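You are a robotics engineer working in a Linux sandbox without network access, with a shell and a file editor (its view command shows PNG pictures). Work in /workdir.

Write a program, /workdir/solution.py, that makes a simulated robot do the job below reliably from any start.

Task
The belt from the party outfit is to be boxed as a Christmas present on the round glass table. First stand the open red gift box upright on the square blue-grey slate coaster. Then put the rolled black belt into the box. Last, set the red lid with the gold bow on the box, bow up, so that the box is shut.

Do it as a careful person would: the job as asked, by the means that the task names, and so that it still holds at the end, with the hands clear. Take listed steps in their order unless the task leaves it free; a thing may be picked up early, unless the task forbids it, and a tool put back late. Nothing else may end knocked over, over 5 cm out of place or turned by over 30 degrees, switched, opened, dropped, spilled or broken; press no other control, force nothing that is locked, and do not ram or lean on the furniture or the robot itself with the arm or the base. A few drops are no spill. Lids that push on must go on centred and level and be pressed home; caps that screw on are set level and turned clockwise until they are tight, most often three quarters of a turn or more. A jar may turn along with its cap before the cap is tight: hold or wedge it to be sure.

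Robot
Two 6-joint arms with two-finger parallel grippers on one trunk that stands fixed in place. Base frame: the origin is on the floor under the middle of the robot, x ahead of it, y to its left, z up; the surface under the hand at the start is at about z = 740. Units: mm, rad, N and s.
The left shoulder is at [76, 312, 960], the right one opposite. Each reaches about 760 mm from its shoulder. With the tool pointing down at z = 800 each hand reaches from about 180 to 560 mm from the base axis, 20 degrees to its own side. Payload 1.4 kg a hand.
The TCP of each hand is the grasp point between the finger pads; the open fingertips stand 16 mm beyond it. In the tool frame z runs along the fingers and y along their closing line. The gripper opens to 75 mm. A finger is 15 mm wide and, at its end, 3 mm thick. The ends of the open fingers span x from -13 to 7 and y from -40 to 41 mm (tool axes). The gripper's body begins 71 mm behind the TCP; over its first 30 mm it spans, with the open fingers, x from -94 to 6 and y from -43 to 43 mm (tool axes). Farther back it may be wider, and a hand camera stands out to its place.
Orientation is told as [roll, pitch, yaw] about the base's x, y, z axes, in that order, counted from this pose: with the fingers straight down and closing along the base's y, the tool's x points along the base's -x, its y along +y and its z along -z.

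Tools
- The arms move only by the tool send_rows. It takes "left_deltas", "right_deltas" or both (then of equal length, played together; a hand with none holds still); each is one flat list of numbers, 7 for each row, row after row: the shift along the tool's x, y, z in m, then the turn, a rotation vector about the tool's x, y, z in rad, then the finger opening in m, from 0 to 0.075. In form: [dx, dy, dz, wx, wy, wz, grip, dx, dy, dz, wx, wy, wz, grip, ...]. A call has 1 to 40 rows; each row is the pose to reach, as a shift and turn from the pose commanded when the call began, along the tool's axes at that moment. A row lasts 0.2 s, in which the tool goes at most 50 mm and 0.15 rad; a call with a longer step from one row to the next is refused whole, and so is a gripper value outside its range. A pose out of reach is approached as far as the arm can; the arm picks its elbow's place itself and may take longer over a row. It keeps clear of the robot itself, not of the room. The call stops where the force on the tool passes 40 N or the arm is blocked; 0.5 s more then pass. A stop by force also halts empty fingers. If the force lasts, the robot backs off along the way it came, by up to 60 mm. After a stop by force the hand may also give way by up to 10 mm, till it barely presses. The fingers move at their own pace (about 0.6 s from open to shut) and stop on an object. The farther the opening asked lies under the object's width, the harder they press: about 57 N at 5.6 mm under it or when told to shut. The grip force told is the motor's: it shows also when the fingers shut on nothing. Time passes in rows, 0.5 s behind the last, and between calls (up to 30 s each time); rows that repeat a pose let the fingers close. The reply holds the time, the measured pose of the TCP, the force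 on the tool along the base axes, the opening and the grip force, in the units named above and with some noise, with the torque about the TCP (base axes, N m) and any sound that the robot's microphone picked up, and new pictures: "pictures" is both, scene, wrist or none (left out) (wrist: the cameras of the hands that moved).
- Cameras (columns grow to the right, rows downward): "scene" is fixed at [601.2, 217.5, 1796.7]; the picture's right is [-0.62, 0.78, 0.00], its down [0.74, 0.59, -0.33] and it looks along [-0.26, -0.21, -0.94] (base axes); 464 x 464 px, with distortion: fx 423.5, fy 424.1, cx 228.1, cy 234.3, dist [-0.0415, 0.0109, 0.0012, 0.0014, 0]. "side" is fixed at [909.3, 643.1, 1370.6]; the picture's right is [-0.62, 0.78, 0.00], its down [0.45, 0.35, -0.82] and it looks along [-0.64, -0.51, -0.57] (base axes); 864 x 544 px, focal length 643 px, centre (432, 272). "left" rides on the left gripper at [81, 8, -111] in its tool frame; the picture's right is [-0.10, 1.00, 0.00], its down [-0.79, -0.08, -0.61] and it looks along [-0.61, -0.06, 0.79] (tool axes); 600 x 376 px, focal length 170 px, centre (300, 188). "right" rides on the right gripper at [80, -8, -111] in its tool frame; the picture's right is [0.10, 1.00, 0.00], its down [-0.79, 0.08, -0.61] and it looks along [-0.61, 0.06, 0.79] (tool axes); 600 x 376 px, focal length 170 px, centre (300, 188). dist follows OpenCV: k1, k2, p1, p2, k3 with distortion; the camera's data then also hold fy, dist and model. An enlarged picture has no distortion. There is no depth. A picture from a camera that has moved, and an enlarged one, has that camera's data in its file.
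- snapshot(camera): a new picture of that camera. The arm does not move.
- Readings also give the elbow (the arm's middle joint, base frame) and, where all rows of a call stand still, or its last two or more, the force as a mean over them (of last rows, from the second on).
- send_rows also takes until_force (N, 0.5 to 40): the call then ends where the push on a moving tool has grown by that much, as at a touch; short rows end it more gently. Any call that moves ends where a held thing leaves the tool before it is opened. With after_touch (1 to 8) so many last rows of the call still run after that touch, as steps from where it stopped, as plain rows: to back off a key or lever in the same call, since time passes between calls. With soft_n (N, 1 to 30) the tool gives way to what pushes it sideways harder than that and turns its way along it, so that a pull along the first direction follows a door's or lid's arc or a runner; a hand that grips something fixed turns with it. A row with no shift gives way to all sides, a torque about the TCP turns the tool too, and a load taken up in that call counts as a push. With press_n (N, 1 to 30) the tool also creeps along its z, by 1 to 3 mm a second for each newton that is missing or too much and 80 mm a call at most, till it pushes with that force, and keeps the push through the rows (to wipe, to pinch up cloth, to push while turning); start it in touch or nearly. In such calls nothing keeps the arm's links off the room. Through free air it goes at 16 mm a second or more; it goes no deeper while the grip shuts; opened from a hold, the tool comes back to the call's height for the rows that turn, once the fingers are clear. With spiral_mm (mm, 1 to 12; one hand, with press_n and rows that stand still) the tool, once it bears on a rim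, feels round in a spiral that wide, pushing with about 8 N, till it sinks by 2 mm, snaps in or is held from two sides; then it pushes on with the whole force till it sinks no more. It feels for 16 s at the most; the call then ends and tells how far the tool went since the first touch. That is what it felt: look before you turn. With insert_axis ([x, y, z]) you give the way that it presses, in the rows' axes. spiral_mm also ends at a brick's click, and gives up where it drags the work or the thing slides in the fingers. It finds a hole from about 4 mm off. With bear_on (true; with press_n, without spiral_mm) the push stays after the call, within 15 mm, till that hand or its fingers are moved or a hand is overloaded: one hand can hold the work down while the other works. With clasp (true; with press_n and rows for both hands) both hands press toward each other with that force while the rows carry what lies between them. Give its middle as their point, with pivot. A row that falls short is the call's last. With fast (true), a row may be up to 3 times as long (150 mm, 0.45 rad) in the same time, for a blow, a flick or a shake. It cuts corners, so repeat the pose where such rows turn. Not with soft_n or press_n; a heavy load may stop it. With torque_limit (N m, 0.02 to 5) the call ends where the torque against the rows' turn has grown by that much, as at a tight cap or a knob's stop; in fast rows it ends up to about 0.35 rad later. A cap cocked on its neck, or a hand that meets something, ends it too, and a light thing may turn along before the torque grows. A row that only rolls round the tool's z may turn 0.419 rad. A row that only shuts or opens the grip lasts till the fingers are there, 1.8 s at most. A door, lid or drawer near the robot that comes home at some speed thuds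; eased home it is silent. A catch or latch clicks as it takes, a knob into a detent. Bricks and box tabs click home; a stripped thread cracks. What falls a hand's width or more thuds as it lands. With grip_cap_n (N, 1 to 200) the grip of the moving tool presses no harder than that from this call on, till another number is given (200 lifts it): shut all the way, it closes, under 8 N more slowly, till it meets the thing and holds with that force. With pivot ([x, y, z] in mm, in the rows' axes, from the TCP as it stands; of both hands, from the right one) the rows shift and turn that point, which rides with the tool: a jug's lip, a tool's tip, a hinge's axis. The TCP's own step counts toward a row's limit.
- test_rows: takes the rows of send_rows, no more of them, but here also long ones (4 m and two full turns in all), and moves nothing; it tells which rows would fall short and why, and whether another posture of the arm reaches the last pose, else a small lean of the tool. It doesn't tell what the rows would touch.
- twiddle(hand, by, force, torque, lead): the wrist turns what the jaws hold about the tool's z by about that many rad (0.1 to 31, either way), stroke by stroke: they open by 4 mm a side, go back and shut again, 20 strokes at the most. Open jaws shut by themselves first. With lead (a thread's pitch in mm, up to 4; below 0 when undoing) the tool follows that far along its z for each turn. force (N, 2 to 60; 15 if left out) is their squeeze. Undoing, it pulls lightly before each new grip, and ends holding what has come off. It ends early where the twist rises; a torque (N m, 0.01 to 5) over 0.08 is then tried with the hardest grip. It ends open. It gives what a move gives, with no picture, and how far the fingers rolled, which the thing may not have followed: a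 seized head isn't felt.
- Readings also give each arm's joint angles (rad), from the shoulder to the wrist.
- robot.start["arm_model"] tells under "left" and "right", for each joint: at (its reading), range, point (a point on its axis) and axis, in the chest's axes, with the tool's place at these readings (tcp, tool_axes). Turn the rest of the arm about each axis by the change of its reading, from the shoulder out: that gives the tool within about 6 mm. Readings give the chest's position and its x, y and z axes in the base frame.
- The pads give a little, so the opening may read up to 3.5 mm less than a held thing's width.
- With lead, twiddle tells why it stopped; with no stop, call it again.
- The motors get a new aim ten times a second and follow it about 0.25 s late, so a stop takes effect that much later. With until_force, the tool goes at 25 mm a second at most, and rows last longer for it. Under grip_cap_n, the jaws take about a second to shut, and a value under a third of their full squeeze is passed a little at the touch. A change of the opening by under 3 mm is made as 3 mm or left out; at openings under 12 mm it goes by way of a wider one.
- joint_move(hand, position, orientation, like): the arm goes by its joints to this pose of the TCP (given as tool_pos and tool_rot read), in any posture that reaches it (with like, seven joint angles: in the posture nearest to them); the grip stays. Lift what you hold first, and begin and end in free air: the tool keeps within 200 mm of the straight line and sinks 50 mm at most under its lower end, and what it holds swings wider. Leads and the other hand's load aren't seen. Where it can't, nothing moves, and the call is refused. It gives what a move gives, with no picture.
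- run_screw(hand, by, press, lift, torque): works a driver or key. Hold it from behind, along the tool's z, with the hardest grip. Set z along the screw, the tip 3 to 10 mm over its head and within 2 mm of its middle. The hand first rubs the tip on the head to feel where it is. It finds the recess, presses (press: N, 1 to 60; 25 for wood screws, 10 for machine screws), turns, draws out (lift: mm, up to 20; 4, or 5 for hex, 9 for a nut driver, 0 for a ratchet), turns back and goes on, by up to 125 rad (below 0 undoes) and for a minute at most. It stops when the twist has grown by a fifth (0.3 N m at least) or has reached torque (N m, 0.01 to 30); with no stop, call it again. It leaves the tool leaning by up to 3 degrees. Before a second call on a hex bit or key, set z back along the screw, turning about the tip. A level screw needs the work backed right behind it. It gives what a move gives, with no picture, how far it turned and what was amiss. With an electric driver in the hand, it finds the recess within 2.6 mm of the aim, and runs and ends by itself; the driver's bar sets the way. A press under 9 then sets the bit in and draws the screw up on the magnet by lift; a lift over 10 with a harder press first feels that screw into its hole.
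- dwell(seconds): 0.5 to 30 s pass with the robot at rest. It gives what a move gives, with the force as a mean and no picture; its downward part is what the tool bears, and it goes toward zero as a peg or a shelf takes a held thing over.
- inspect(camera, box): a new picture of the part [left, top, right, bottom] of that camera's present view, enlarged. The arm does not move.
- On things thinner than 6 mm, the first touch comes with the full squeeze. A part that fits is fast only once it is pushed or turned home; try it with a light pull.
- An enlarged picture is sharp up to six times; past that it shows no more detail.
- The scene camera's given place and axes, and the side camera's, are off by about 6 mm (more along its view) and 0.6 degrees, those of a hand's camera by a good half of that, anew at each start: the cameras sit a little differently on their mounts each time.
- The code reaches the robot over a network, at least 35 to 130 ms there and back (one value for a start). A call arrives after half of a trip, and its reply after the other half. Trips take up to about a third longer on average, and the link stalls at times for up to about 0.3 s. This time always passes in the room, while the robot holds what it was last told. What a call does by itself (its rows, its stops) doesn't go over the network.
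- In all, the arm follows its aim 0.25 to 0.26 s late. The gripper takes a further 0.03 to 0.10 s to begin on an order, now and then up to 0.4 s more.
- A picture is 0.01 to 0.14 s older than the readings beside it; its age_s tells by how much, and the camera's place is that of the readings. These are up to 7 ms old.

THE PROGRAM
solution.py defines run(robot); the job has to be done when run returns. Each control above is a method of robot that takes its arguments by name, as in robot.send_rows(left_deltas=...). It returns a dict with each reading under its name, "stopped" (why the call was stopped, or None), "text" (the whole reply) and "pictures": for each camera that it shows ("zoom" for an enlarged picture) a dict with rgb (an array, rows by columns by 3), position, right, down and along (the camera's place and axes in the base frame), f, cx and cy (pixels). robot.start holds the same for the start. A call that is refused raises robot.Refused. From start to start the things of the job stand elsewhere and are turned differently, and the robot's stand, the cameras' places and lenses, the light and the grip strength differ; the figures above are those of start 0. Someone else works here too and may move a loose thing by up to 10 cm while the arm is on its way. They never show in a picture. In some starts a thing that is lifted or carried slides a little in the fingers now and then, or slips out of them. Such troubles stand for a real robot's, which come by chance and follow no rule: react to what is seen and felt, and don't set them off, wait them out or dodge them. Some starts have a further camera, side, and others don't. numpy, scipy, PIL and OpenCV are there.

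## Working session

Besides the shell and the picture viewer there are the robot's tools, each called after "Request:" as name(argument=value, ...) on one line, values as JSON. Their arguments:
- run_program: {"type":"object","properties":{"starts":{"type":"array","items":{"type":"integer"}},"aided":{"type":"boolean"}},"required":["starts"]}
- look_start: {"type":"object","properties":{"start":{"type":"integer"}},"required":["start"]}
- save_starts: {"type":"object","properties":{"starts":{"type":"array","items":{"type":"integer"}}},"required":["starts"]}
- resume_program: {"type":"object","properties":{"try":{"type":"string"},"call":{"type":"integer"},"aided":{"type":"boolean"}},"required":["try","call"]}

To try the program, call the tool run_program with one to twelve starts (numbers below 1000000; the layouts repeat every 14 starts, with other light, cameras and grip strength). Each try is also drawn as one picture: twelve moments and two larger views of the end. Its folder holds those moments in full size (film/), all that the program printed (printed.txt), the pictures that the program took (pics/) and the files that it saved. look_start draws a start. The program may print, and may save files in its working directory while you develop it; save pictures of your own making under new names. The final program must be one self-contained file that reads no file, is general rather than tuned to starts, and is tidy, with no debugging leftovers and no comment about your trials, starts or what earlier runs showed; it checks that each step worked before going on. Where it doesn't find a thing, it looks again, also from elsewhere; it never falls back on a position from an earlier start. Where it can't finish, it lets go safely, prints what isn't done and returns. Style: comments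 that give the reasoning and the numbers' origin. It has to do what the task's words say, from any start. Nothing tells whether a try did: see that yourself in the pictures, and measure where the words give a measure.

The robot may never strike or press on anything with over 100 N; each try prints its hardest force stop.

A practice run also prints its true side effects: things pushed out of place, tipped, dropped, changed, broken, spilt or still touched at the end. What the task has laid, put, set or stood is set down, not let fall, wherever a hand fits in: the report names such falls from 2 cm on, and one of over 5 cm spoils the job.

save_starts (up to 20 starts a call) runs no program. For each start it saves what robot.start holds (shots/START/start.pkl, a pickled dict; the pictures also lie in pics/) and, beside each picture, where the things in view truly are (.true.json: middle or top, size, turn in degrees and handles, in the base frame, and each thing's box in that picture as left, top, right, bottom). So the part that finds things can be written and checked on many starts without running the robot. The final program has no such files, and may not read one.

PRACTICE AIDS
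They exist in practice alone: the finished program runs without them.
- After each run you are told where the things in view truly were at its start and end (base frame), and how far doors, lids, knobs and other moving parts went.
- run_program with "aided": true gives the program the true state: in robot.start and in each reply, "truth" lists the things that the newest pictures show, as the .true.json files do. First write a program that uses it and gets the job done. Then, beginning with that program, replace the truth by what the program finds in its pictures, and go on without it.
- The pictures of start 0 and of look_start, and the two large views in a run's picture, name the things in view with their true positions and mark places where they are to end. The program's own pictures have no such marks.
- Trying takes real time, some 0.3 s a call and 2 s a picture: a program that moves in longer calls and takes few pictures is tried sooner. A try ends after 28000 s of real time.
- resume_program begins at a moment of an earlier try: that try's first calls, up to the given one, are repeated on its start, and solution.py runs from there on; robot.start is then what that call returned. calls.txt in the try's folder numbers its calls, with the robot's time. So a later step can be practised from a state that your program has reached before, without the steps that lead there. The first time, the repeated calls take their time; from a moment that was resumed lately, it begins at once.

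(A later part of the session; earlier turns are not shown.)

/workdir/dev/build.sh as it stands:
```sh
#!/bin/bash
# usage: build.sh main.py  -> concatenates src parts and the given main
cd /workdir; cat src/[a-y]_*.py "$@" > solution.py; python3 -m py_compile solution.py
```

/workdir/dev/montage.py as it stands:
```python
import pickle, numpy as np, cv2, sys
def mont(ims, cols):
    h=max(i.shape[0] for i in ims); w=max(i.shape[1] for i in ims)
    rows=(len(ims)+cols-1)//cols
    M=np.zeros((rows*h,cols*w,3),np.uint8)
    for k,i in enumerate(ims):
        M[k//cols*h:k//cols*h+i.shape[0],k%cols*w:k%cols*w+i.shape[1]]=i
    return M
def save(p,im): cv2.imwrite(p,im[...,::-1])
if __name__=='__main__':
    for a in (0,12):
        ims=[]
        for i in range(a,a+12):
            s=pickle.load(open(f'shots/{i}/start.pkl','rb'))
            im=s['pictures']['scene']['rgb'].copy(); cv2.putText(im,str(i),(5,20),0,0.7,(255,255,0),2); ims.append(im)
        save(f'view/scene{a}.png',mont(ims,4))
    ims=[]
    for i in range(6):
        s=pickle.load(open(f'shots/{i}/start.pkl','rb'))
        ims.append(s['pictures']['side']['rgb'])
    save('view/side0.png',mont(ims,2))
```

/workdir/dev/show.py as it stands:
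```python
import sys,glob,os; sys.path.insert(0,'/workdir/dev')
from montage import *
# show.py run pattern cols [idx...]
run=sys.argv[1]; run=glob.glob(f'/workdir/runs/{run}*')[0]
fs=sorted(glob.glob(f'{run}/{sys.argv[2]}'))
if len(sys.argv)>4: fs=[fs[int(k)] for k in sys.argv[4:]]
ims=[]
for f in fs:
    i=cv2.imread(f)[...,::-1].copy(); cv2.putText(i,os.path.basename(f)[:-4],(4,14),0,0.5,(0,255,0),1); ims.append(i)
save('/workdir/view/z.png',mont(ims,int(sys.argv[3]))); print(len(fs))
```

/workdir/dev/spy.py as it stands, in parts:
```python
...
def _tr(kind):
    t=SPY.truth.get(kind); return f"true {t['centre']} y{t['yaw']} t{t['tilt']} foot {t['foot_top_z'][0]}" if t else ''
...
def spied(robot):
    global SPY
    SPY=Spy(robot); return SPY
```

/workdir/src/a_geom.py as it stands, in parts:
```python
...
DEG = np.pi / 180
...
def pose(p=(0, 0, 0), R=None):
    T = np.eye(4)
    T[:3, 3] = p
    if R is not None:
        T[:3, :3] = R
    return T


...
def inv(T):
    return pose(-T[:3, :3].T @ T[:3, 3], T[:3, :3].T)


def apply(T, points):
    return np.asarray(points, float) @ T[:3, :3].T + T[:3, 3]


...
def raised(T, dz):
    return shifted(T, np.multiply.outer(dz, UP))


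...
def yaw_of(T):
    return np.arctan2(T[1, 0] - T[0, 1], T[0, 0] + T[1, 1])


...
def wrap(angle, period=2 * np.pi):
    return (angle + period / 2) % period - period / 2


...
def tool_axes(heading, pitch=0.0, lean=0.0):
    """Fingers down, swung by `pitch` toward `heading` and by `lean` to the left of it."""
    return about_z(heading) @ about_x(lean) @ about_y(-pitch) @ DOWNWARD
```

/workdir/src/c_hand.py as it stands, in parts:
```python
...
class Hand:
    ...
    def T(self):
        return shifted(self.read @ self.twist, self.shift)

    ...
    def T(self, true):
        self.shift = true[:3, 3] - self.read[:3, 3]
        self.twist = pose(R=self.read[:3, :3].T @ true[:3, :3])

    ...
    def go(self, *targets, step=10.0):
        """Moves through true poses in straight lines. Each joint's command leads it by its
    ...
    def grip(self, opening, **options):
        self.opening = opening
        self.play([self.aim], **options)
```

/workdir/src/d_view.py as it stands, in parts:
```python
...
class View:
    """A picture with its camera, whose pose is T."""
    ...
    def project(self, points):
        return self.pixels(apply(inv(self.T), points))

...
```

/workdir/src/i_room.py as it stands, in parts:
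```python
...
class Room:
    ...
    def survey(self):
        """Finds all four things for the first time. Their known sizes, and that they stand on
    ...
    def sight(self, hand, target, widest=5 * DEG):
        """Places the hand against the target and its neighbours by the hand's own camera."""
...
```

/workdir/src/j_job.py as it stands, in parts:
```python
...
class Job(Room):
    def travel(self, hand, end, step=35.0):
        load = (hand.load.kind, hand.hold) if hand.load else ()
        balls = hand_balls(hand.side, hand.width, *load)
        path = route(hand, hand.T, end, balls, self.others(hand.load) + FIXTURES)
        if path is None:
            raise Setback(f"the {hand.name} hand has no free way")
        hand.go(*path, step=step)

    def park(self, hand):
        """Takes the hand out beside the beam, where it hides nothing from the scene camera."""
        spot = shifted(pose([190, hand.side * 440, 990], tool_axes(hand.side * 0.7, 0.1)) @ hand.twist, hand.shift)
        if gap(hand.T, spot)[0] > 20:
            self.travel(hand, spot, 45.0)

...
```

```bash
cd /workdir && head -32 runs/009_start0/printed.txt | cut -c1-220; ls runs/009_start0 runs/009_start0/film; python3 dev/show.py 009 'o04[0134].jpg' 2
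```

```text
  1 go l err [0.1 0.5 0.4] 0.3 F[2.8 1.6 2.9]
  2 go r err [-0.5 -0.3  1.2] 0.2 F[ 2.5 -1.9  1.3]
  4 examine lid [ 516.7 -124.6  736.3] y68.2 t0.2 | lid:134of190
  5 examine box [575.6 171.9 738.9] y84.7 t0.0 | box:252of256
  6 examine belt [ 328.9 -217.6  729.5] y-100.9 t0.2 | bel:159of165
  7 examine coaster [418.  147.4 739.3] y47.9 t0.4 | coa:97of98 box:12of12
  7 survey lid:177of190/0of0/0of0/0of0 box:0of0/252of256/0of0/12of12 bel:0of0/0of0/157of164/0of0 coa:0of0/37of37/0of0/97of98
      lid [ 513.  -131.2  739.9] y68.2 t0.0 true [517.0, -132.0, 766.0] y68.0 t0 foot 740.0
      box [572.2 166.  740. ] y84.7 t0.0 true [577.0, 167.0, 788.0] y-95.0 t0 foot 740.0
      belt [ 326.5 -221.9  740. ] y-101.1 t0.0 true [326.0, -240.0, 759.0] y-99.0 t1 foot 739.0
      coaster [414.1 140.7 740. ] y47.8 t0.0 true [418.0, 142.0, 742.0] y-42.0 t0 foot 740.0
  8 examine box [572.1 166.  740.3] y84.7 t0.0 | box:252of256 coa:37of38
  8 refind box [572.2 166.  740. ] y84.7 t0.0 true [577.0, 167.0, 788.0] y-95.0 t0 foot 740.0
  9 examine coaster [414.5 141.1 742.5] y47.9 t0.3 | coa:97of98 box:12of12
  9 refind coaster [414.2 140.8 740. ] y47.8 t0.0 true [418.0, 142.0, 742.0] y-42.0 t0 foot 740.0
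  9 choose box left c0.3 pitch 30 m0.86/1.06 skew 0 seat [414.2 140.8 744. ] y51.2 t0.0
 10 go l err [-0.9  0.   0.9] 0.4 F[-5.8  1.7 -1. ]
 12 sight l dE [-0.8 -1.   1. ] 2.0 E [-0.8 -1.   1. ] [-0.8  0.8  1.6] | lid:57of62/54of60 box:127of269/158of270 sp [2.6 1.3 0.5 0.1 0.2 0.4]
 12 choose box left c0.3 pitch 30 m0.89/1.05 skew 0 seat [414.2 140.8 744. ] y51.2 t0.0
 13 go l err [-1.  -0.  -0.2] 0.5 F[-0.2 -1.2  2.4]
 15 sight l dE [-1.6 -1.9  0.2] 0.2 E [-2.4 -2.9  1.2] [-0.8  0.7  1.8] | lid:50of54/49of54 box:164of276/168of279 sp [2.7 1.4 0.4 0.1 0.1 0.4]
 16 go l err [-0.6  0.7 -1.3] 0.4 F[-0.1  0.   1.7]
 17 go l err [-2.1 -1.9 -2.8] 0.7 F[ 8.1 -0.2 -0.9]
 18 go l err [-1.7  0.1 -2.7] 0.4 F[ 0.   0.5 -1.9]
 19 go l err [ 0.9 -0.9  1.4] 0.1 F[ 3.3 -0.4  0.2]
 21 check_load d [ 1.7  0.7 -0.8] [-0.1  0.   0.1] w2.3 | box:125of234 [572.2 169.7 740.5] y85.1 t0.3 true [578.0, 170.0, 789.0] y-95.0 t0 foot 740.0
 22 go l err [-2.7  1.2 -6.3] 0.8 F[-1.  -0.3 -3.6]
 23 check_load d [ 0.5 -0.2 -0.4] [-0.  -0.3  0.1] w2.3 | box:120of234 [568.5 171.5 758.9] y85.3 t0.9 true [575.0, 171.0, 806.0] y-95.0 t1 foot 757.0
 24 go l err [-0.   3.1  0.4] 0.7 F[ 2.4 -0.9 -1.3]
 25 check_load d [ 0.2 -0.1 -0.2] [-0.  -0.2  0.2] w2.3 | box:138of234 [414.7 144.9 768.7] y51.6 t0.8 true [419.0, 145.0, 817.0] y-128.0 t1 foot 767.0
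 26 watch_load l dE [ 0.5 -0.9 -2.7] 0.6 E [-1.9 -3.8 -1.6] [-0.6  1.2  1.5] | box:173of179 sp [0.4 0.4 1.8 0.4 0.4 0.1] load [414.5 144.  766.3] y51.8 t0.9 true [419.0, 145.0, 817.0] y-128.0 t1 foot 767.0
 27 go l err [-1.1  0.8 -1.7] 0.3 F[-1.6  0.4  0.6]
runs/009_start0:
calls.txt
film
film.png
o004.jpg
o005.jpg
o006.jpg
o007.jpg
o008.jpg
o009.jpg
o011.jpg
o012.jpg
o014.jpg
o015.jpg
o021.jpg
o023.jpg
o025.jpg
o026.jpg
o031.jpg
o036.jpg
o037.jpg
o038.jpg
o040.jpg
o041.jpg
o043.jpg
o044.jpg
pics
printed.txt
solution.py

runs/009_start0/film:
00_0s.png
01_6s.png
02_6s.png
03_11s.png
04_17s.png
05_22s.png
06_31s.png
07_37s.png
08_45s.png
09_50s.png
10_57s.png
11_62s.png
4
```

View /workdir/view/z.png

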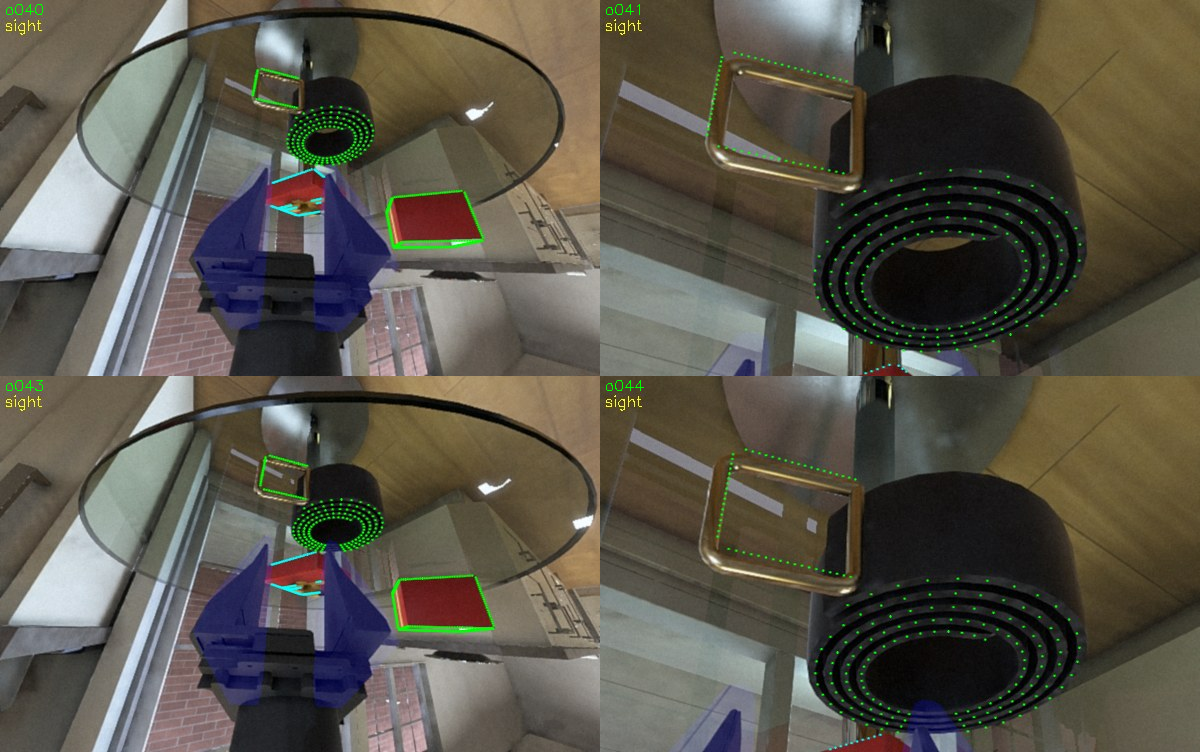

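View /workdir/runs/009_start0/film.png

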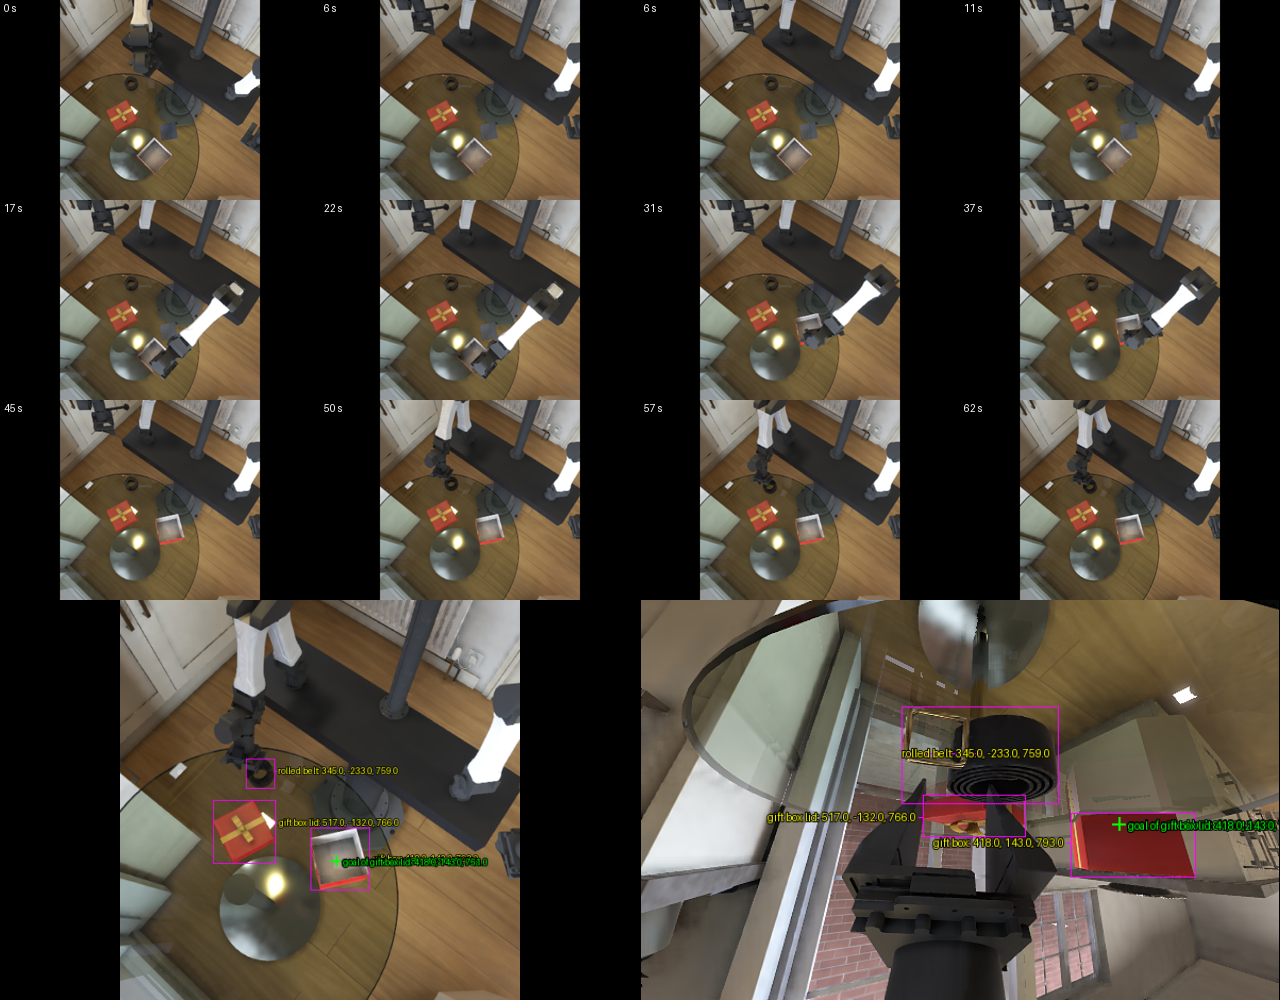

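```bash
cd /workdir && cat > dev/m2.py <<'EOF'
def run(robot):
    r=robot.snapshot(camera='right'); print(r['text'])
    robot.inspect(camera='right',box=[210,60,430,200])
    v=View(robot.snapshot(camera='side')['pictures']['side']); u=v.project(np.array([345,-215,780.]))
    robot.inspect(camera='side',box=[int(u[0]-70),int(u[1]-45),int(u[0]+70),int(u[1]+45)])
    v=View(robot.snapshot(camera='scene')['pictures']['scene']); u=v.project(np.array([345,-215,780.]))
    robot.inspect(camera='scene',box=[int(u[0]-35),int(u[1]-35),int(u[0]+35),int(u[1]+35)])
EOF
dev/build.sh dev/m2.py; tail -8 runs/009_start0/calls.txt | cut -c1-200
```

```text
42 52.9 s send_rows
43 53.0 s snapshot
44 53.2 s inspect
45 55.4 s send_rows
46 56.6 s send_rows
47 58.3 s send_rows
48 59.9 s send_rows
49 61.5 s send_rows
```

Request:
resume_program(try="009_start0", call=49, aided=true)

```text
start 0: the program ran to its end; ended at 62 s after 6 calls; force stops 0; side effects: belt is still touched; picture: runs/010_start0/film.png
truly, at the start (base frame, mm): gift box middle [577.0, 167.0, 788.0], turned -95.0 degrees; slate coaster middle [418.0, 142.0, 742.0], turned -42.0 degrees; rolled belt middle [326.0, -240.0, 759.0], turned -99.0 degrees; gift box top [577.0, 167.0, 744.0], turned -95.0 degrees; gift box lid middle [517.0, -132.0, 766.0], turned 68.0 degrees
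truly, at the end (base frame, mm): gift box middle [418.0, 143.0, 793.0], turned -129.0 degrees; slate coaster middle [418.0, 142.0, 742.0], turned -42.0 degrees; rolled belt middle [345.0, -233.0, 759.0], turned -101.0 degrees; gift box top [418.0, 143.0, 749.0], turned -129.0 degrees; gift box lid middle [517.0, -132.0, 766.0], turned 68.0 degrees
taken
```

```bash
cd /workdir && python3 dev/show.py 010 'pics/*zoom.png' 2
```

```text
3
```

View /workdir/view/z.png

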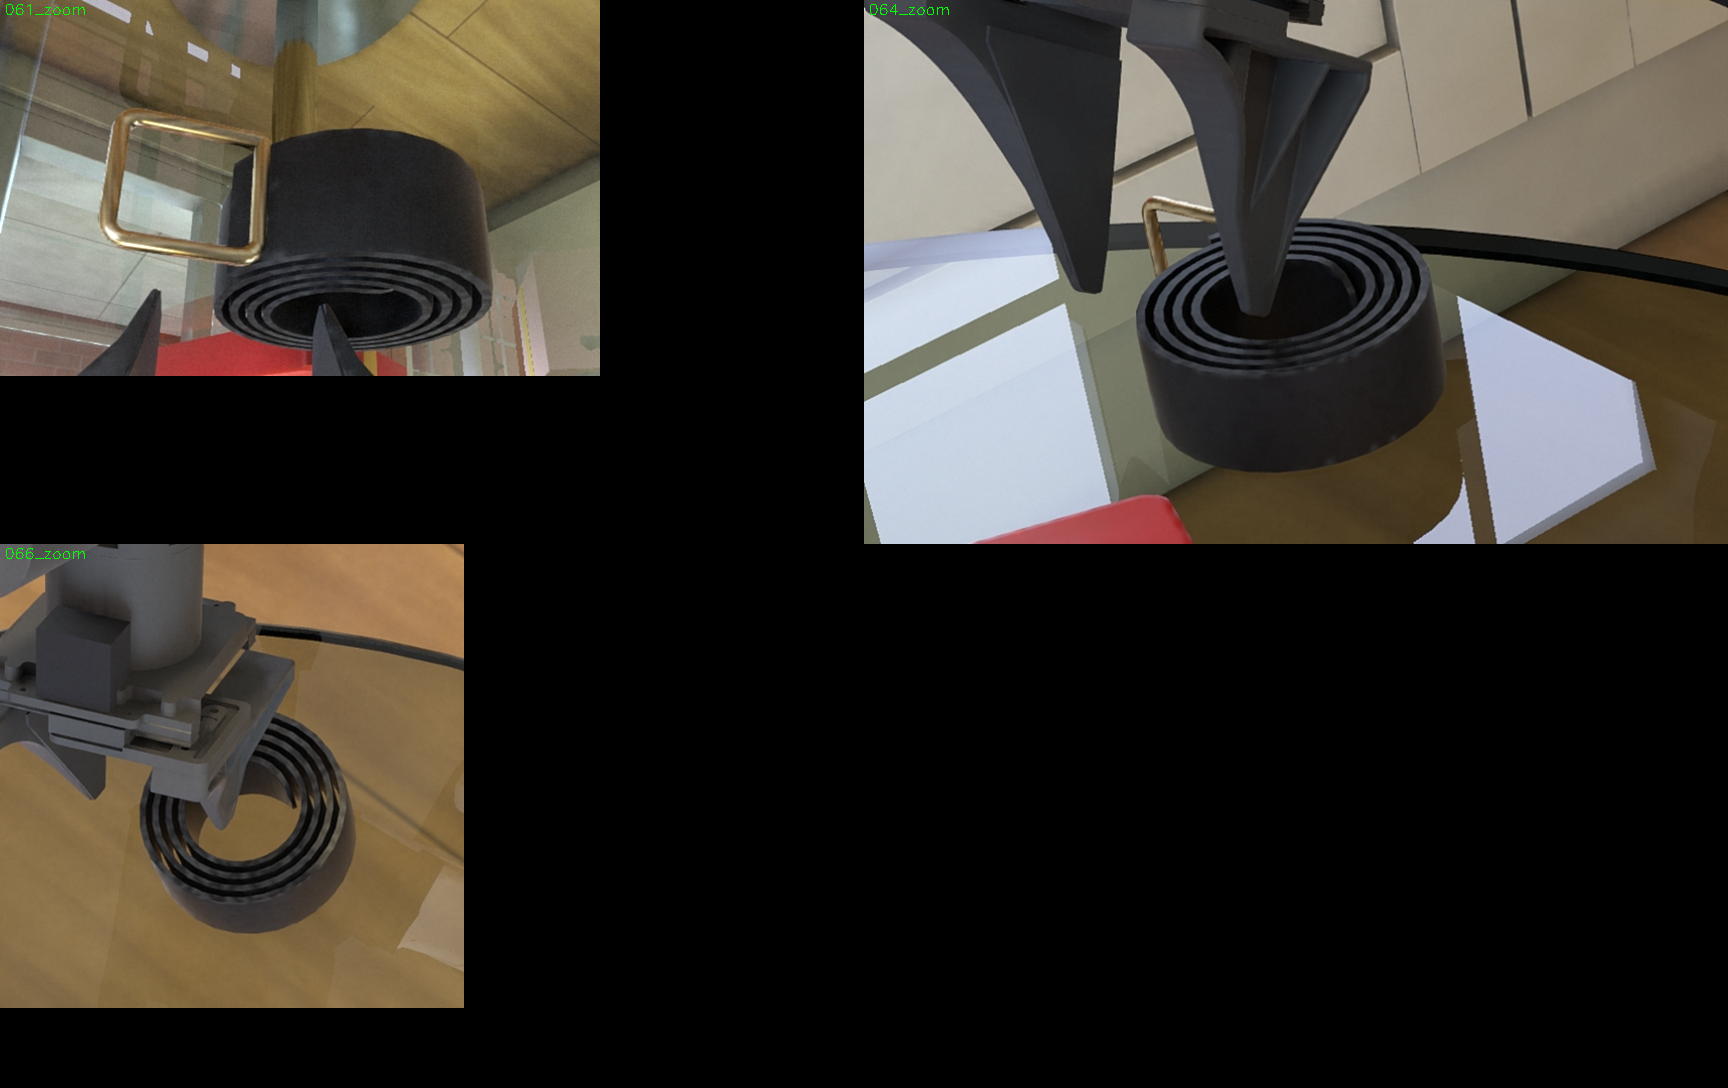

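```bash
cd /workdir && cat > dev/m3.py <<'EOF'
def run(robot):
    global VERBOSE
    VERBOSE=False
    job=Job(spied(robot))
    for h in job.hands.values(): job.park(h)
    job.survey()
    h=job.hands['right']; belt=job.things['belt']
    d=belt.place-h.chain.base; A=tool_axes(np.arctan2(d[1],d[0]),12*DEG)
    h.grip(0)
    job.travel(h,pose(belt.place+[0,0,90],A)); job.sight(h,belt,12*DEG)
    pts=[(0,0),(10,0),(0,10),(-10,0),(0,-10),(32,0),(-32,0),(0,32),(0,-32),(52,14),(60,-4.5),(46,-30),(36,36)]
    out=[]
    for p in pts:
        def at(z): return pose(apply(belt.T,[*p,z])-A@[0,0,16],A)
        h.go(raised(h.T,max(0,at(55)[2,3]-h.T[2,3])),at(55))
        try: job.sight(h,belt,3*DEG)
        except Setback: pass
        h.go(at(46)); b0=belt.T.copy()
        for z in np.arange(42,12,-3):
            h.go(at(z)); e=h.T[2,3]-at(z)[2,3]
            if e>3.5: break
        zr=apply(inv(belt.T)@h.T,[0,0,16])
        try: job.sight(h,belt,3*DEG)
        except Setback: pass
        out.append(f"{p} stop z{z} read {zr} seen {apply(inv(belt.T)@h.T,[0,0,16])} F {h.force} {_tr('belt')}")
    print('\n'.join(out))
EOF
dev/build.sh dev/spy.py dev/m3.py
```

```text
(no output)
```

Request:
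run_program(starts=[1], aided=true)

```text
start 1: the program ran to its end; ended at 157 s after 183 calls; force stops 0; side effects: none; picture: runs/011_start1/film.png
truly, at the start (base frame, mm): gift box middle [549.0, 232.0, 788.0], turned 158.0 degrees; slate coaster middle [361.0, 90.0, 742.0], turned 49.0 degrees; rolled belt middle [428.0, -119.0, 759.0], turned 116.0 degrees; gift box top [549.0, 232.0, 744.0], turned 158.0 degrees; gift box lid middle [631.0, -112.0, 766.0], turned -24.0 degrees
truly, at the end (base frame, mm): gift box middle [549.0, 232.0, 788.0], turned 158.0 degrees; slate coaster middle [361.0, 90.0, 742.0], turned 49.0 degrees; rolled belt middle [426.0, -121.0, 759.0], turned 119.0 degrees; gift box top [549.0, 232.0, 744.0], turned 158.0 degrees; gift box lid middle [631.0, -112.0, 766.0], turned -24.0 degrees
64/23of23 box:119of304/0of0 bel:153of195/150of196 coa:87of98/0of0 sp [0.4 0.4 0.3 0.1 0.1 0.1]
154 sight r dE [-0.8  1.3 -0.2] 0.1 E [ 4.7  9.9 -5.9] [ 0.3 -2.4  3.9] | lid:140of160/7of7 box:88of304/0of0 bel:166of209/163of209 coa:90of98/0of0 sp [0.4 0.4 0.2 0.1 0.1 0.1]
167 sight r dE [ 0.2 -0.9  0.4] 0.1 E [ 4.9  9.  -5.5] [ 0.2 -2.3  3.9] | lid:128of156/24of24 box:74of304/0of0 bel:144of201/153of202 coa:91of91/0of0 sp [0.3 0.4 0.2 0.1 0.1 0.1]
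170 sight r dE [-0.2  1.3 -0.4] 0.3 E [ 4.7 10.3 -5.9] [ 0.2 -2.4  3.6] | lid:98of135/25of25 box:120of304/0of0 bel:136of152/121of157 coa:78of98/0of0 sp [0.5 0.5 0.4 0.1 0.1 0.1]
183 sight r dE [ 1.3 -1.7  0.6] 0.1 E [ 6.   8.5 -5.3] [ 0.2 -2.5  3.7] | lid:79of123/15of23 box:118of304/0of0 bel:100of114/99of115 coa:95of98/0of0 sp [0.5 0.6 0.4 0.1 0.1 0.1]
(0, 0) stop z27 read [ 0.3 -0.  32.4] seen [ 1.4 -0.6 32. ] F [-3.2 -1.1  7.6] true [428.0, -119.0, 759.0] y116.0 t1 foot 739.0
(10, 0) stop z27 read [10.2 -1.3 32.6] seen [10.2 -2.4 32.7] F [-1.7 -0.4  5.5] true [428.0, -119.0, 759.0] y116.0 t1 foot 739.0
(0, 10) stop z27 read [ 0.  11.2 31.7] seen [-0.3 10.4 32.5] F [-1.4  0.   5.5] true [428.0, -119.0, 759.0] y116.0 t1 foot 739.0
(-10, 0) stop z27 read [-9.3 -0.1 32.3] seen [-10.2   0.2  32.8] F [-2.3 -0.2  6. ] true [428.0, -119.0, 759.0] y116.0 t1 foot 739.0
(0, -10) stop z15 read [ 0.1 -9.9 16.5] seen [-0.6 -8.4 17.1] F [-3.4 -1.8  2.3] true [428.0, -118.0, 759.0] y116.0 t1 foot 739.0
(32, 0) stop z27 read [31.   0.2 32.1] seen [32.3 -0.8 33.1] F [2.5 1.9 7.3] true [428.0, -118.0, 759.0] y116.0 t1 foot 739.0
(-32, 0) stop z27 read [-32.   -0.1  32.4] seen [-33.2   0.1  32.9] F [-0.1 -0.2  6.4] true [428.0, -118.0, 759.0] y116.0 t1 foot 739.0
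(0, 32) stop z27 read [ 0.7 31.1 31.1] seen [ 0.2 30.1 32.3] F [-1.7 -2.1  6.1] true [428.0, -118.0, 759.0] y116.0 t1 foot 739.0
(0, -32) stop z27 read [  0.5 -32.3  32.9] seen [  0.  -31.9  33.8] F [-2.7 -1.9  6.5] true [428.0, -118.0, 759.0] y116.0 t1 foot 739.0
(52, 14) stop z15 read [51.5 16.  13.6] seen [52.1 15.1 13.7] F [-0.7  0.5  1. ] true [428.0, -118.0, 759.0] y116.0 t1 foot 739.0
(60, -4.5) stop z27 read [60.1 -5.2 31.9] seen [60.1 -5.2 32.3] F [0.5 1.  5.1] true [428.0, -118.0, 759.0] y116.0 t1 foot 739.0
(46, -30) stop z15 read [ 46.5 -30.8  14.7] seen [ 46.2 -31.3  15.1] F [4.1 2.4 0.8] true [428.0, -120.0, 759.0] y117.0 t1 foot 739.0
(36, 36) stop z15 read [36.4 36.3 14.8] seen [33.8 36.  15.4] F [0.  0.8 2. ] true [426.0, -121.0, 759.0] y119.0 t1 foot 739.0
```

```bash
cd /workdir && cat > dev/m3.py <<'EOF'
def run(robot):
    global VERBOSE
    VERBOSE=False
    job=Job(spied(robot))
    for h in job.hands.values(): job.park(h)
    job.survey()
    h=job.hands['right']; belt=job.things['belt']
    d=belt.place-h.chain.base; hd=np.arctan2(d[1],d[0]); hd+=wrap(yaw_of(belt.T)-hd,np.pi); A=tool_axes(hd,10*DEG)
    h.grip(0)
    job.travel(h,pose(belt.place+[0,0,90],A)); job.sight(h,belt,12*DEG)
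    pts=[(x,y) for y in (-22,-18,-14,-10,-6,-2) for x in (-18,-12,-6,0,6,12,18) if np.hypot(x,y)<25]+[(17*np.cos(a),17*np.sin(a)) for a in np.arange(15,180,30)*DEG]+[(0,70)]
    out=[]
    for k,p in enumerate(pts):
        def at(z): return pose(apply(belt.T,[*p,z])-A@[0,0,16],A)
        h.go(raised(h.T,max(0,at(45)[2,3]-h.T[2,3])),at(45),at(38))
        try: job.sight(h,belt,2*DEG)
        except Setback: pass
        for z in ((36,32,28,25,21) if p[1]<60 else np.arange(12,-14,-2)):
            h.go(at(z)); e=h.T[2,3]-at(z)[2,3]
            if e>4: break
        zr=apply(inv(belt.T)@h.T,[0,0,16])
        out.append(f"{np.round(p)} z{z} {zr} F{h.force[2]}")
    job.sight(h,belt,2*DEG); out.append(str(apply(inv(belt.T)@h.T,[0,0,16])))
    robot.inspect(camera='right',box=[250,130,350,230])
    print(wrap(hd-yaw_of(belt.T))/DEG); print('\n'.join(out))
EOF
dev/build.sh dev/spy.py dev/m3.py
```

```text
(no output)
```

Request:
run_program(starts=[5,7], aided=true)

```text
start 5: the program ran to its end; ended at 217 s after 233 calls; force stops 0; side effects: none; picture: runs/012_start5/film.png
truly, at the start (base frame, mm): gift box middle [560.0, 175.0, 788.0], turned 89.0 degrees; slate coaster middle [419.0, 77.0, 742.0], turned -86.0 degrees; rolled belt middle [419.0, -248.0, 759.0], turned -164.0 degrees; gift box top [560.0, 175.0, 744.0], turned 89.0 degrees; gift box lid middle [574.0, -32.0, 766.0], turned 45.0 degrees
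truly, at the end (base frame, mm): gift box middle [560.0, 175.0, 788.0], turned 89.0 degrees; slate coaster middle [419.0, 77.0, 742.0], turned -86.0 degrees; rolled belt middle [365.0, -256.0, 759.0], turned -165.0 degrees; gift box top [560.0, 175.0, 744.0], turned 89.0 degrees; gift box lid middle [574.0, -32.0, 766.0], turned 45.0 degrees
 dE [ 0.3  2.5 -0.2] 0.7 E [38.2 10.3  0.7] [-1.6  2.1  3.9] | lid:0of158/0of0 box:13of291/0of0 bel:119of174/113of176 coa:16of98/0of8 sp [2.7 2.8 0.6 0.2 0.5 0.5]
215 sight r dE [ 0.4 -2.9  0.4] 0.8 E [38.6  7.4  1.2] [-1.1  2.7  4. ] | lid:0of167/0of5 box:9of291/0of0 bel:126of178/125of178 coa:20of98/5of8 sp [2.9 2.  0.6 0.2 0.5 0.5]
219 sight r dE [ 1.2 -1.4  0.4] 1.6 E [39.8  6.   1.6] [-0.3  3.2  2.7] | lid:0of151/0of0 box:29of292/0of0 bel:139of185/134of185 coa:32of98/0of0 sp [2.8 2.  0.5 0.2 0.3 0.5]
223 sight r dE [-4.3  5.3  2. ] 0.8 E [35.4 11.2  3.5] [-0.2  2.8  3.4] | lid:6of190/0of0 box:3of288/0of0 bel:150of206/148of206 coa:37of98/0of0 sp [3.  2.4 0.7 0.2 0.3 0.4]
232 sight r dE [ 5.4  2.6 -4.7] 3.2 E [40.8 13.9 -1.1] [-0.2  0.2  5.3] | lid:37of190/0of23 box:25of259/0of0 bel:96of205/103of205 coa:16of62/7of37 sp [3.1 1.4 0.5 0.1 0.2 0.5]
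-169.42072748325933
[ -6 -22] z36 [ -6.  -20.5  40.4] F7.1
[  0 -22] z36 [ -3.7 -20.2  40.7] F5.7
[  6 -22] z36 [  5.3 -24.1  40.1] F6.4
[-12 -18] z36 [ -9.5 -19.7  40.2] F5.3
[ -6 -18] z36 [ -7.3 -19.5  40.5] F4.5
[  0 -18] z36 [ -2.5 -18.2  40.4] F5.1
[  6 -18] z36 [  4.4 -17.6  40.5] F7.4
[ 12 -18] z36 [  9.4 -18.5  40.2] F6.8
[-18 -14] z32 [-18.6 -15.5  37.4] F7.1
[-12 -14] z32 [ -7.9 -14.2  39.5] F8.8
[ -6 -14] z36 [ -6.7 -14.3  40.1] F7.0
[  0 -14] z36 [ -3.9 -13.7  40.4] F5.8
[  6 -14] z36 [  5.3 -14.2  40.5] F8.2
[ 12 -14] z36 [  8.9 -14.8  40.5] F5.9
[ 18 -14] z36 [ 17.7 -14.7  40.4] F7.5
[-18 -10] z36 [-15.7  -9.6  40.2] F6.1
[-12 -10] z36 [-14.3 -10.5  40.3] F6.1
[ -6 -10] z36 [ -9.1 -10.4  40.5] F5.1
[  0 -10] z32 [ -0.6 -10.7  39. ] F9.0
[  6 -10] z21 [ 4.7 -8.9 25.7] F7.9
[ 12 -10] z36 [ 9.9 -6.3 40.9] F6.3
[ 18 -10] z36 [14.2 -8.6 40.9] F7.6
[-18  -6] z36 [-16.3  -7.9  40.7] F5.0
[-12  -6] z36 [-13.9  -6.7  40.5] F6.1
[-6 -6] z32 [-7.1 -5.5 38.5] F7.9
[ 0 -6] z25 [ 2.5 -5.4 29.1] F7.2
[ 6 -6] z21 [ 5.6 -5.4 25.6] F7.8
[12 -6] z36 [ 9.2 -4.8 41. ] F7.3
[18 -6] z36 [13.4 -5.  41.1] F6.9
[-18  -2] z36 [-16.3  -4.1  40.3] F6.7
[-12  -2] z36 [-13.   -4.3  40.4] F7.0
[-6 -2] z32 [-6.7 -3.3 38.6] F7.4
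[ 0 -2] z25 [ 0.5 -2.8 30.6] F7.9
[ 6 -2] z21 [ 6.4 -2.1 24.5] F5.2
[12 -2] z21 [10.1 -2.2 23.8] F5.1
[18 -2] z21 [15.5 -1.5 22.7] F4.1
[16.  4.] z21 [13.4  4.9 23.2] F4.1
[12. 12.] z21 [16.3 12.2 26.4] F9.3
[ 4. 16.] z36 [-6.  11.6 40.8] F2.2
[-4. 16.] z32 [-5.2 16.3 39.3] F10.6
[-12.  12.] z36 [-9.5 14.7 40.2] F7.8
[-16.   4.] z36 [-16.7   6.1  40.6] F10.4
[ 0 70] z0 [ 0.7 70.3  5.5] F11.5
[-5.9 66.6  1. ]

start 7: the program crashed; ended at 18 s after 11 calls; force stops 0; side effects: none; picture: runs/012_start7/film.png
truly, at the start (base frame, mm): gift box middle [531.0, 282.0, 788.0], turned -20.0 degrees; slate coaster middle [354.0, 168.0, 742.0], turned -102.0 degrees; rolled belt middle [421.0, -210.0, 759.0], turned -172.0 degrees; gift box top [531.0, 282.0, 744.0], turned -20.0 degrees; gift box lid middle [624.0, 31.0, 766.0], turned -180.0 degrees
truly, at the end (base frame, mm): gift box middle [531.0, 282.0, 788.0], turned -20.0 degrees; slate coaster middle [354.0, 168.0, 742.0], turned -102.0 degrees; rolled belt middle [499.0, -234.0, 759.0], turned -173.0 degrees; gift box top [531.0, 282.0, 744.0], turned -20.0 degrees; gift box lid middle [624.0, 31.0, 766.0], turned -180.0 degrees
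  4 examine lid [613.5  31.8 752.7] y0.4 t0.1 | lid:140of190
  5 examine box [523.5 282.7 746.3] y70.5 t0.2 | box:235of304
  6 examine belt [ 431.5 -207.6  743.7] y-171.1 t0.2 | bel:167of169
  7 examine coaster [346.  168.4 750.6] y77.5 t0.8 | coa:98of98
  7 survey lid:180of190/0of0/0of0/0of0 box:0of0/235of304/0of0/0of0 bel:0of0/0of0/167of169/0of0 coa:0of0/0of0/0of0/74of98
      lid [616.1  32.7 740.1] y0.4 t0.0 true [624.0, 31.0, 766.0] y-180.0 t0 foot 740.0
      box [523.1 283.4 740. ] y70.5 t0.1 true [531.0, 282.0, 788.0] y-20.0 t0 foot 740.0
      belt [ 429.9 -205.8  740. ] y-170.8 t0.0 true [421.0, -210.0, 759.0] y-172.0 t1 foot 739.0
      coaster [346.3 170.  740. ] y77.7 t0.0 true [354.0, 168.0, 742.0] y-102.0 t0 foot 740.0
 11 sight SETBACK the belt is not where it was | lid:148of177/0of0 box:103of233/0of0 bel:29of192/20of192 coa:45of45/0of0
Traceback (most recent call last):
  File "solution.py", line 1254, in run
    job.travel(h,pose(belt.place+[0,0,90],A)); job.sight(h,belt,12*DEG)
                                               ~~~~~~~~~^^^^^^^^^^^^^^^
  File "solution.py", line 1224, in g
    try: r=f(s,*a,**k)
           ~^^^^^^^^^^
  File "solution.py", line 1064, in sight
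    raise Setback(f"the {target.kind} is not where it was")
<run_path>.Setback: the belt is not where it was
```

```bash
cd /workdir && paste <(tail -46 runs/012_start5/printed.txt | cut -c1-60) <(tail -46 runs/012_start7/printed.txt| cut -c1-60) | column -t -s$'\t'
```

```text
bash: column: command not found
```

```bash
cd /workdir && grep -c SETBACK runs/012_start5/printed.txt; cat > dev/m4.py <<'EOF'
def run(robot):
    import pickle
    job=Job(robot); D={}
    for h in job.hands.values():
        job.park(h)
        for w in (75,20):
            h.grip(w)
            D[h.name,w]=dict(w=h.width,read=h.read,mount=h.mount,pic=robot.inspect(camera=h.name,box=[215,160,385,266])['pictures']['zoom'])
    pickle.dump(D,open('fing.pkl','wb'))
EOF
dev/build.sh dev/m4.py
```

```text
1
```

Request:
run_program(starts=[0,1,2,3,4,5,6,7,8,9,10,11])

```text
start 0: the program ran to its end; ended at 11 s after 10 calls; force stops 0; side effects: none; picture: runs/013_start0/film.png
truly, at the start (base frame, mm): gift box middle [577.0, 167.0, 788.0], turned -95.0 degrees; slate coaster middle [418.0, 142.0, 742.0], turned -42.0 degrees; rolled belt middle [326.0, -240.0, 759.0], turned -99.0 degrees; gift box top [577.0, 167.0, 744.0], turned -95.0 degrees; gift box lid middle [517.0, -132.0, 766.0], turned 68.0 degrees
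truly, at the end (base frame, mm): gift box middle [577.0, 167.0, 788.0], turned -95.0 degrees; slate coaster middle [418.0, 142.0, 742.0], turned -42.0 degrees; rolled belt middle [326.0, -240.0, 759.0], turned -99.0 degrees; gift box top [577.0, 167.0, 744.0], turned -95.0 degrees; gift box lid middle [517.0, -132.0, 766.0], turned 68.0 degrees

start 1: the program ran to its end; ended at 9 s after 10 calls; force stops 0; side effects: none; picture: runs/013_start1/film.png
truly, at the start (base frame, mm): gift box middle [549.0, 232.0, 788.0], turned 158.0 degrees; slate coaster middle [361.0, 90.0, 742.0], turned 49.0 degrees; rolled belt middle [428.0, -119.0, 759.0], turned 116.0 degrees; gift box top [549.0, 232.0, 744.0], turned 158.0 degrees; gift box lid middle [631.0, -112.0, 766.0], turned -24.0 degrees
truly, at the end (base frame, mm): gift box middle [549.0, 232.0, 788.0], turned 158.0 degrees; slate coaster middle [361.0, 90.0, 742.0], turned 49.0 degrees; rolled belt middle [428.0, -119.0, 759.0], turned 116.0 degrees; gift box top [549.0, 232.0, 744.0], turned 158.0 degrees; gift box lid middle [631.0, -112.0, 766.0], turned -24.0 degrees

start 2: the program ran to its end; ended at 10 s after 10 calls; force stops 0; side effects: none; picture: runs/013_start2/film.png
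truly, at the start (base frame, mm): gift box middle [580.0, 236.0, 788.0], turned 127.0 degrees; slate coaster middle [463.0, 52.0, 742.0], turned 61.0 degrees; rolled belt middle [467.0, -235.0, 759.0], turned -113.0 degrees; gift box top [580.0, 236.0, 744.0], turned 127.0 degrees; gift box lid middle [701.0, -30.0, 766.0], turned -139.0 degrees
truly, at the end (base frame, mm): gift box middle [580.0, 236.0, 788.0], turned 127.0 degrees; slate coaster middle [463.0, 52.0, 742.0], turned 61.0 degrees; rolled belt middle [467.0, -235.0, 759.0], turned -113.0 degrees; gift box top [580.0, 236.0, 744.0], turned 127.0 degrees; gift box lid middle [701.0, -30.0, 766.0], turned -139.0 degrees

start 3: the program ran to its end; ended at 10 s after 10 calls; force stops 0; side effects: none; picture: runs/013_start3/film.png
truly, at the start (base frame, mm): gift box middle [456.0, 216.0, 788.0], turned 112.0 degrees; slate coaster middle [301.0, -16.0, 742.0], turned 33.0 degrees; rolled belt middle [416.0, -244.0, 759.0], turned 72.0 degrees; gift box top [456.0, 216.0, 744.0], turned 112.0 degrees; gift box lid middle [641.0, -91.0, 766.0], turned 110.0 degrees
truly, at the end (base frame, mm): gift box middle [456.0, 216.0, 788.0], turned 112.0 degrees; slate coaster middle [301.0, -16.0, 742.0], turned 33.0 degrees; rolled belt middle [416.0, -244.0, 759.0], turned 72.0 degrees; gift box top [456.0, 216.0, 744.0], turned 112.0 degrees; gift box lid middle [641.0, -91.0, 766.0], turned 110.0 degrees

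start 4: the program ran to its end; ended at 10 s after 10 calls; force stops 0; side effects: none; picture: runs/013_start4/film.png
truly, at the start (base frame, mm): gift box middle [500.0, 133.0, 788.0], turned -152.0 degrees; slate coaster middle [339.0, 179.0, 742.0], turned 36.0 degrees; rolled belt middle [319.0, -249.0, 759.0], turned -101.0 degrees; gift box top [500.0, 133.0, 744.0], turned -152.0 degrees; gift box lid middle [554.0, -98.0, 766.0], turned 101.0 degrees; grey power bank middle [752.0, -556.0, 914.0], turned -94.0 degrees
truly, at the end (base frame, mm): gift box middle [500.0, 133.0, 788.0], turned -152.0 degrees; slate coaster middle [339.0, 179.0, 742.0], turned 36.0 degrees; rolled belt middle [319.0, -249.0, 759.0], turned -101.0 degrees; gift box top [500.0, 133.0, 744.0], turned -152.0 degrees; gift box lid middle [554.0, -98.0, 766.0], turned 101.0 degrees

start 5: the program ran to its end; ended at 10 s after 10 calls; force stops 0; side effects: none; picture: runs/013_start5/film.png
truly, at the start (base frame, mm): gift box middle [560.0, 175.0, 788.0], turned 89.0 degrees; slate coaster middle [419.0, 77.0, 742.0], turned -86.0 degrees; rolled belt middle [419.0, -248.0, 759.0], turned -164.0 degrees; gift box top [560.0, 175.0, 744.0], turned 89.0 degrees; gift box lid middle [574.0, -32.0, 766.0], turned 45.0 degrees
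truly, at the end (base frame, mm): gift box middle [560.0, 175.0, 788.0], turned 89.0 degrees; slate coaster middle [419.0, 77.0, 742.0], turned -86.0 degrees; rolled belt middle [419.0, -248.0, 759.0], turned -164.0 degrees; gift box top [560.0, 175.0, 744.0], turned 89.0 degrees; gift box lid middle [574.0, -32.0, 766.0], turned 45.0 degrees

start 6: the program ran to its end; ended at 10 s after 10 calls; force stops 0; side effects: none; picture: runs/013_start6/film.png
truly, at the start (base frame, mm): gift box middle [479.0, 196.0, 788.0], turned 126.0 degrees; slate coaster middle [354.0, -11.0, 742.0], turned 106.0 degrees; rolled belt middle [294.0, -220.0, 759.0], turned -7.0 degrees; gift box top [479.0, 196.0, 744.0], turned 126.0 degrees; gift box lid middle [567.0, -147.0, 766.0], turned -173.0 degrees
truly, at the end (base frame, mm): gift box middle [479.0, 196.0, 788.0], turned 126.0 degrees; slate coaster middle [354.0, -11.0, 742.0], turned 106.0 degrees; rolled belt middle [294.0, -220.0, 759.0], turned -7.0 degrees; gift box top [479.0, 196.0, 744.0], turned 126.0 degrees; gift box lid middle [567.0, -147.0, 766.0], turned -173.0 degrees

start 7: the program ran to its end; ended at 10 s after 10 calls; force stops 0; side effects: none; picture: runs/013_start7/film.png
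truly, at the start (base frame, mm): gift box middle [531.0, 282.0, 788.0], turned -20.0 degrees; slate coaster middle [354.0, 168.0, 742.0], turned -102.0 degrees; rolled belt middle [421.0, -210.0, 759.0], turned -172.0 degrees; gift box top [531.0, 282.0, 744.0], turned -20.0 degrees; gift box lid middle [624.0, 31.0, 766.0], turned -180.0 degrees
truly, at the end (base frame, mm): gift box middle [531.0, 282.0, 788.0], turned -20.0 degrees; slate coaster middle [354.0, 168.0, 742.0], turned -102.0 degrees; rolled belt middle [421.0, -210.0, 759.0], turned -172.0 degrees; gift box top [531.0, 282.0, 744.0], turned -20.0 degrees; gift box lid middle [624.0, 31.0, 766.0], turned -180.0 degrees

start 8: the program ran to its end; ended at 10 s after 10 calls; force stops 0; side effects: none; picture: runs/013_start8/film.png
truly, at the start (base frame, mm): gift box middle [682.0, 201.0, 788.0], turned -56.0 degrees; slate coaster middle [383.0, 243.0, 742.0], turned 55.0 degrees; rolled belt middle [427.0, -122.0, 759.0], turned -126.0 degrees; gift box top [682.0, 201.0, 744.0], turned -56.0 degrees; gift box lid middle [654.0, -1.0, 766.0], turned -172.0 degrees
truly, at the end (base frame, mm): gift box middle [682.0, 201.0, 788.0], turned -56.0 degrees; slate coaster middle [383.0, 243.0, 742.0], turned 55.0 degrees; rolled belt middle [427.0, -122.0, 759.0], turned -126.0 degrees; gift box top [682.0, 201.0, 744.0], turned -56.0 degrees; gift box lid middle [654.0, -1.0, 766.0], turned -172.0 degrees

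start 9: the program ran to its end; ended at 9 s after 10 calls; force stops 0; side effects: none; picture: runs/013_start9/film.png
truly, at the start (base frame, mm): gift box middle [533.0, 193.0, 788.0], turned 0.0 degrees; slate coaster middle [325.0, 185.0, 742.0], turned 168.0 degrees; rolled belt middle [330.0, -200.0, 759.0], turned 152.0 degrees; gift box top [533.0, 193.0, 744.0], turned 0.0 degrees; gift box lid middle [578.0, -28.0, 766.0], turned -52.0 degrees
truly, at the end (base frame, mm): gift box middle [533.0, 193.0, 788.0], turned 0.0 degrees; slate coaster middle [325.0, 185.0, 742.0], turned 168.0 degrees; rolled belt middle [330.0, -200.0, 759.0], turned 152.0 degrees; gift box top [533.0, 193.0, 744.0], turned 0.0 degrees; gift box lid middle [578.0, -28.0, 766.0], turned -52.0 degrees

start 10: the program ran to its end; ended at 11 s after 10 calls; force stops 0; side effects: none; picture: runs/013_start10/film.png
truly, at the start (base frame, mm): gift box middle [612.0, 170.0, 788.0], turned 56.0 degrees; slate coaster middle [416.0, 126.0, 742.0], turned 0.0 degrees; rolled belt middle [378.0, -206.0, 759.0], turned -47.0 degrees; gift box top [612.0, 170.0, 744.0], turned 56.0 degrees; gift box lid middle [727.0, -45.0, 766.0], turned -148.0 degrees
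truly, at the end (base frame, mm): gift box middle [612.0, 170.0, 788.0], turned 56.0 degrees; slate coaster middle [416.0, 126.0, 742.0], turned 0.0 degrees; rolled belt middle [378.0, -206.0, 759.0], turned -47.0 degrees; gift box top [612.0, 170.0, 744.0], turned 56.0 degrees; gift box lid middle [727.0, -45.0, 766.0], turned -148.0 degrees

start 11: the program ran to its end; ended at 9 s after 10 calls; force stops 0; side effects: none; picture: runs/013_start11/film.png
truly, at the start (base frame, mm): gift box middle [548.0, 157.0, 788.0], turned -104.0 degrees; slate coaster middle [359.0, 209.0, 742.0], turned 102.0 degrees; rolled belt middle [379.0, -110.0, 759.0], turned -152.0 degrees; gift box top [548.0, 157.0, 744.0], turned -104.0 degrees; gift box lid middle [564.0, -37.0, 766.0], turned 174.0 degrees
truly, at the end (base frame, mm): gift box middle [548.0, 157.0, 788.0], turned -104.0 degrees; slate coaster middle [359.0, 209.0, 742.0], turned 102.0 degrees; rolled belt middle [379.0, -110.0, 759.0], turned -152.0 degrees; gift box top [548.0, 157.0, 744.0], turned -104.0 degrees; gift box lid middle [564.0, -37.0, 766.0], turned 174.0 degrees
```

```bash
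cd /workdir && cat > dev/k2.py <<'EOF'
exec(open('/workdir/dev/lib.py').read())
ims=[]
for i in (0,1,5):
    D=pickle.load(open(f'runs/013_start{i}/fing.pkl','rb'))
    for key in (('left',75),('right',75),('right',20)):
        d=D[key]; v=View(d['pic']); v.T=d['mount']; im=np.clip(v.rgb*1.5,0,255).astype(np.uint8).copy()
        for s in (-1,1):
            for p in [(7,s*d['w']/2,z) for z in range(-30,17,2)]+[(-7,s*d['w']/2,16),(7,s*(d['w']/2+3),16)]:
                u=v.project(np.array(p,float)); cv2.circle(im,(int((u[0]-.5)*16),int((u[1]-.5)*16)),16,(0,255,0),-1,cv2.LINE_AA,4)
        ims.append(im)
save('view/z.png',mont(ims,3))
EOF
python3 dev/k2.py
```

```text
(no output)
```

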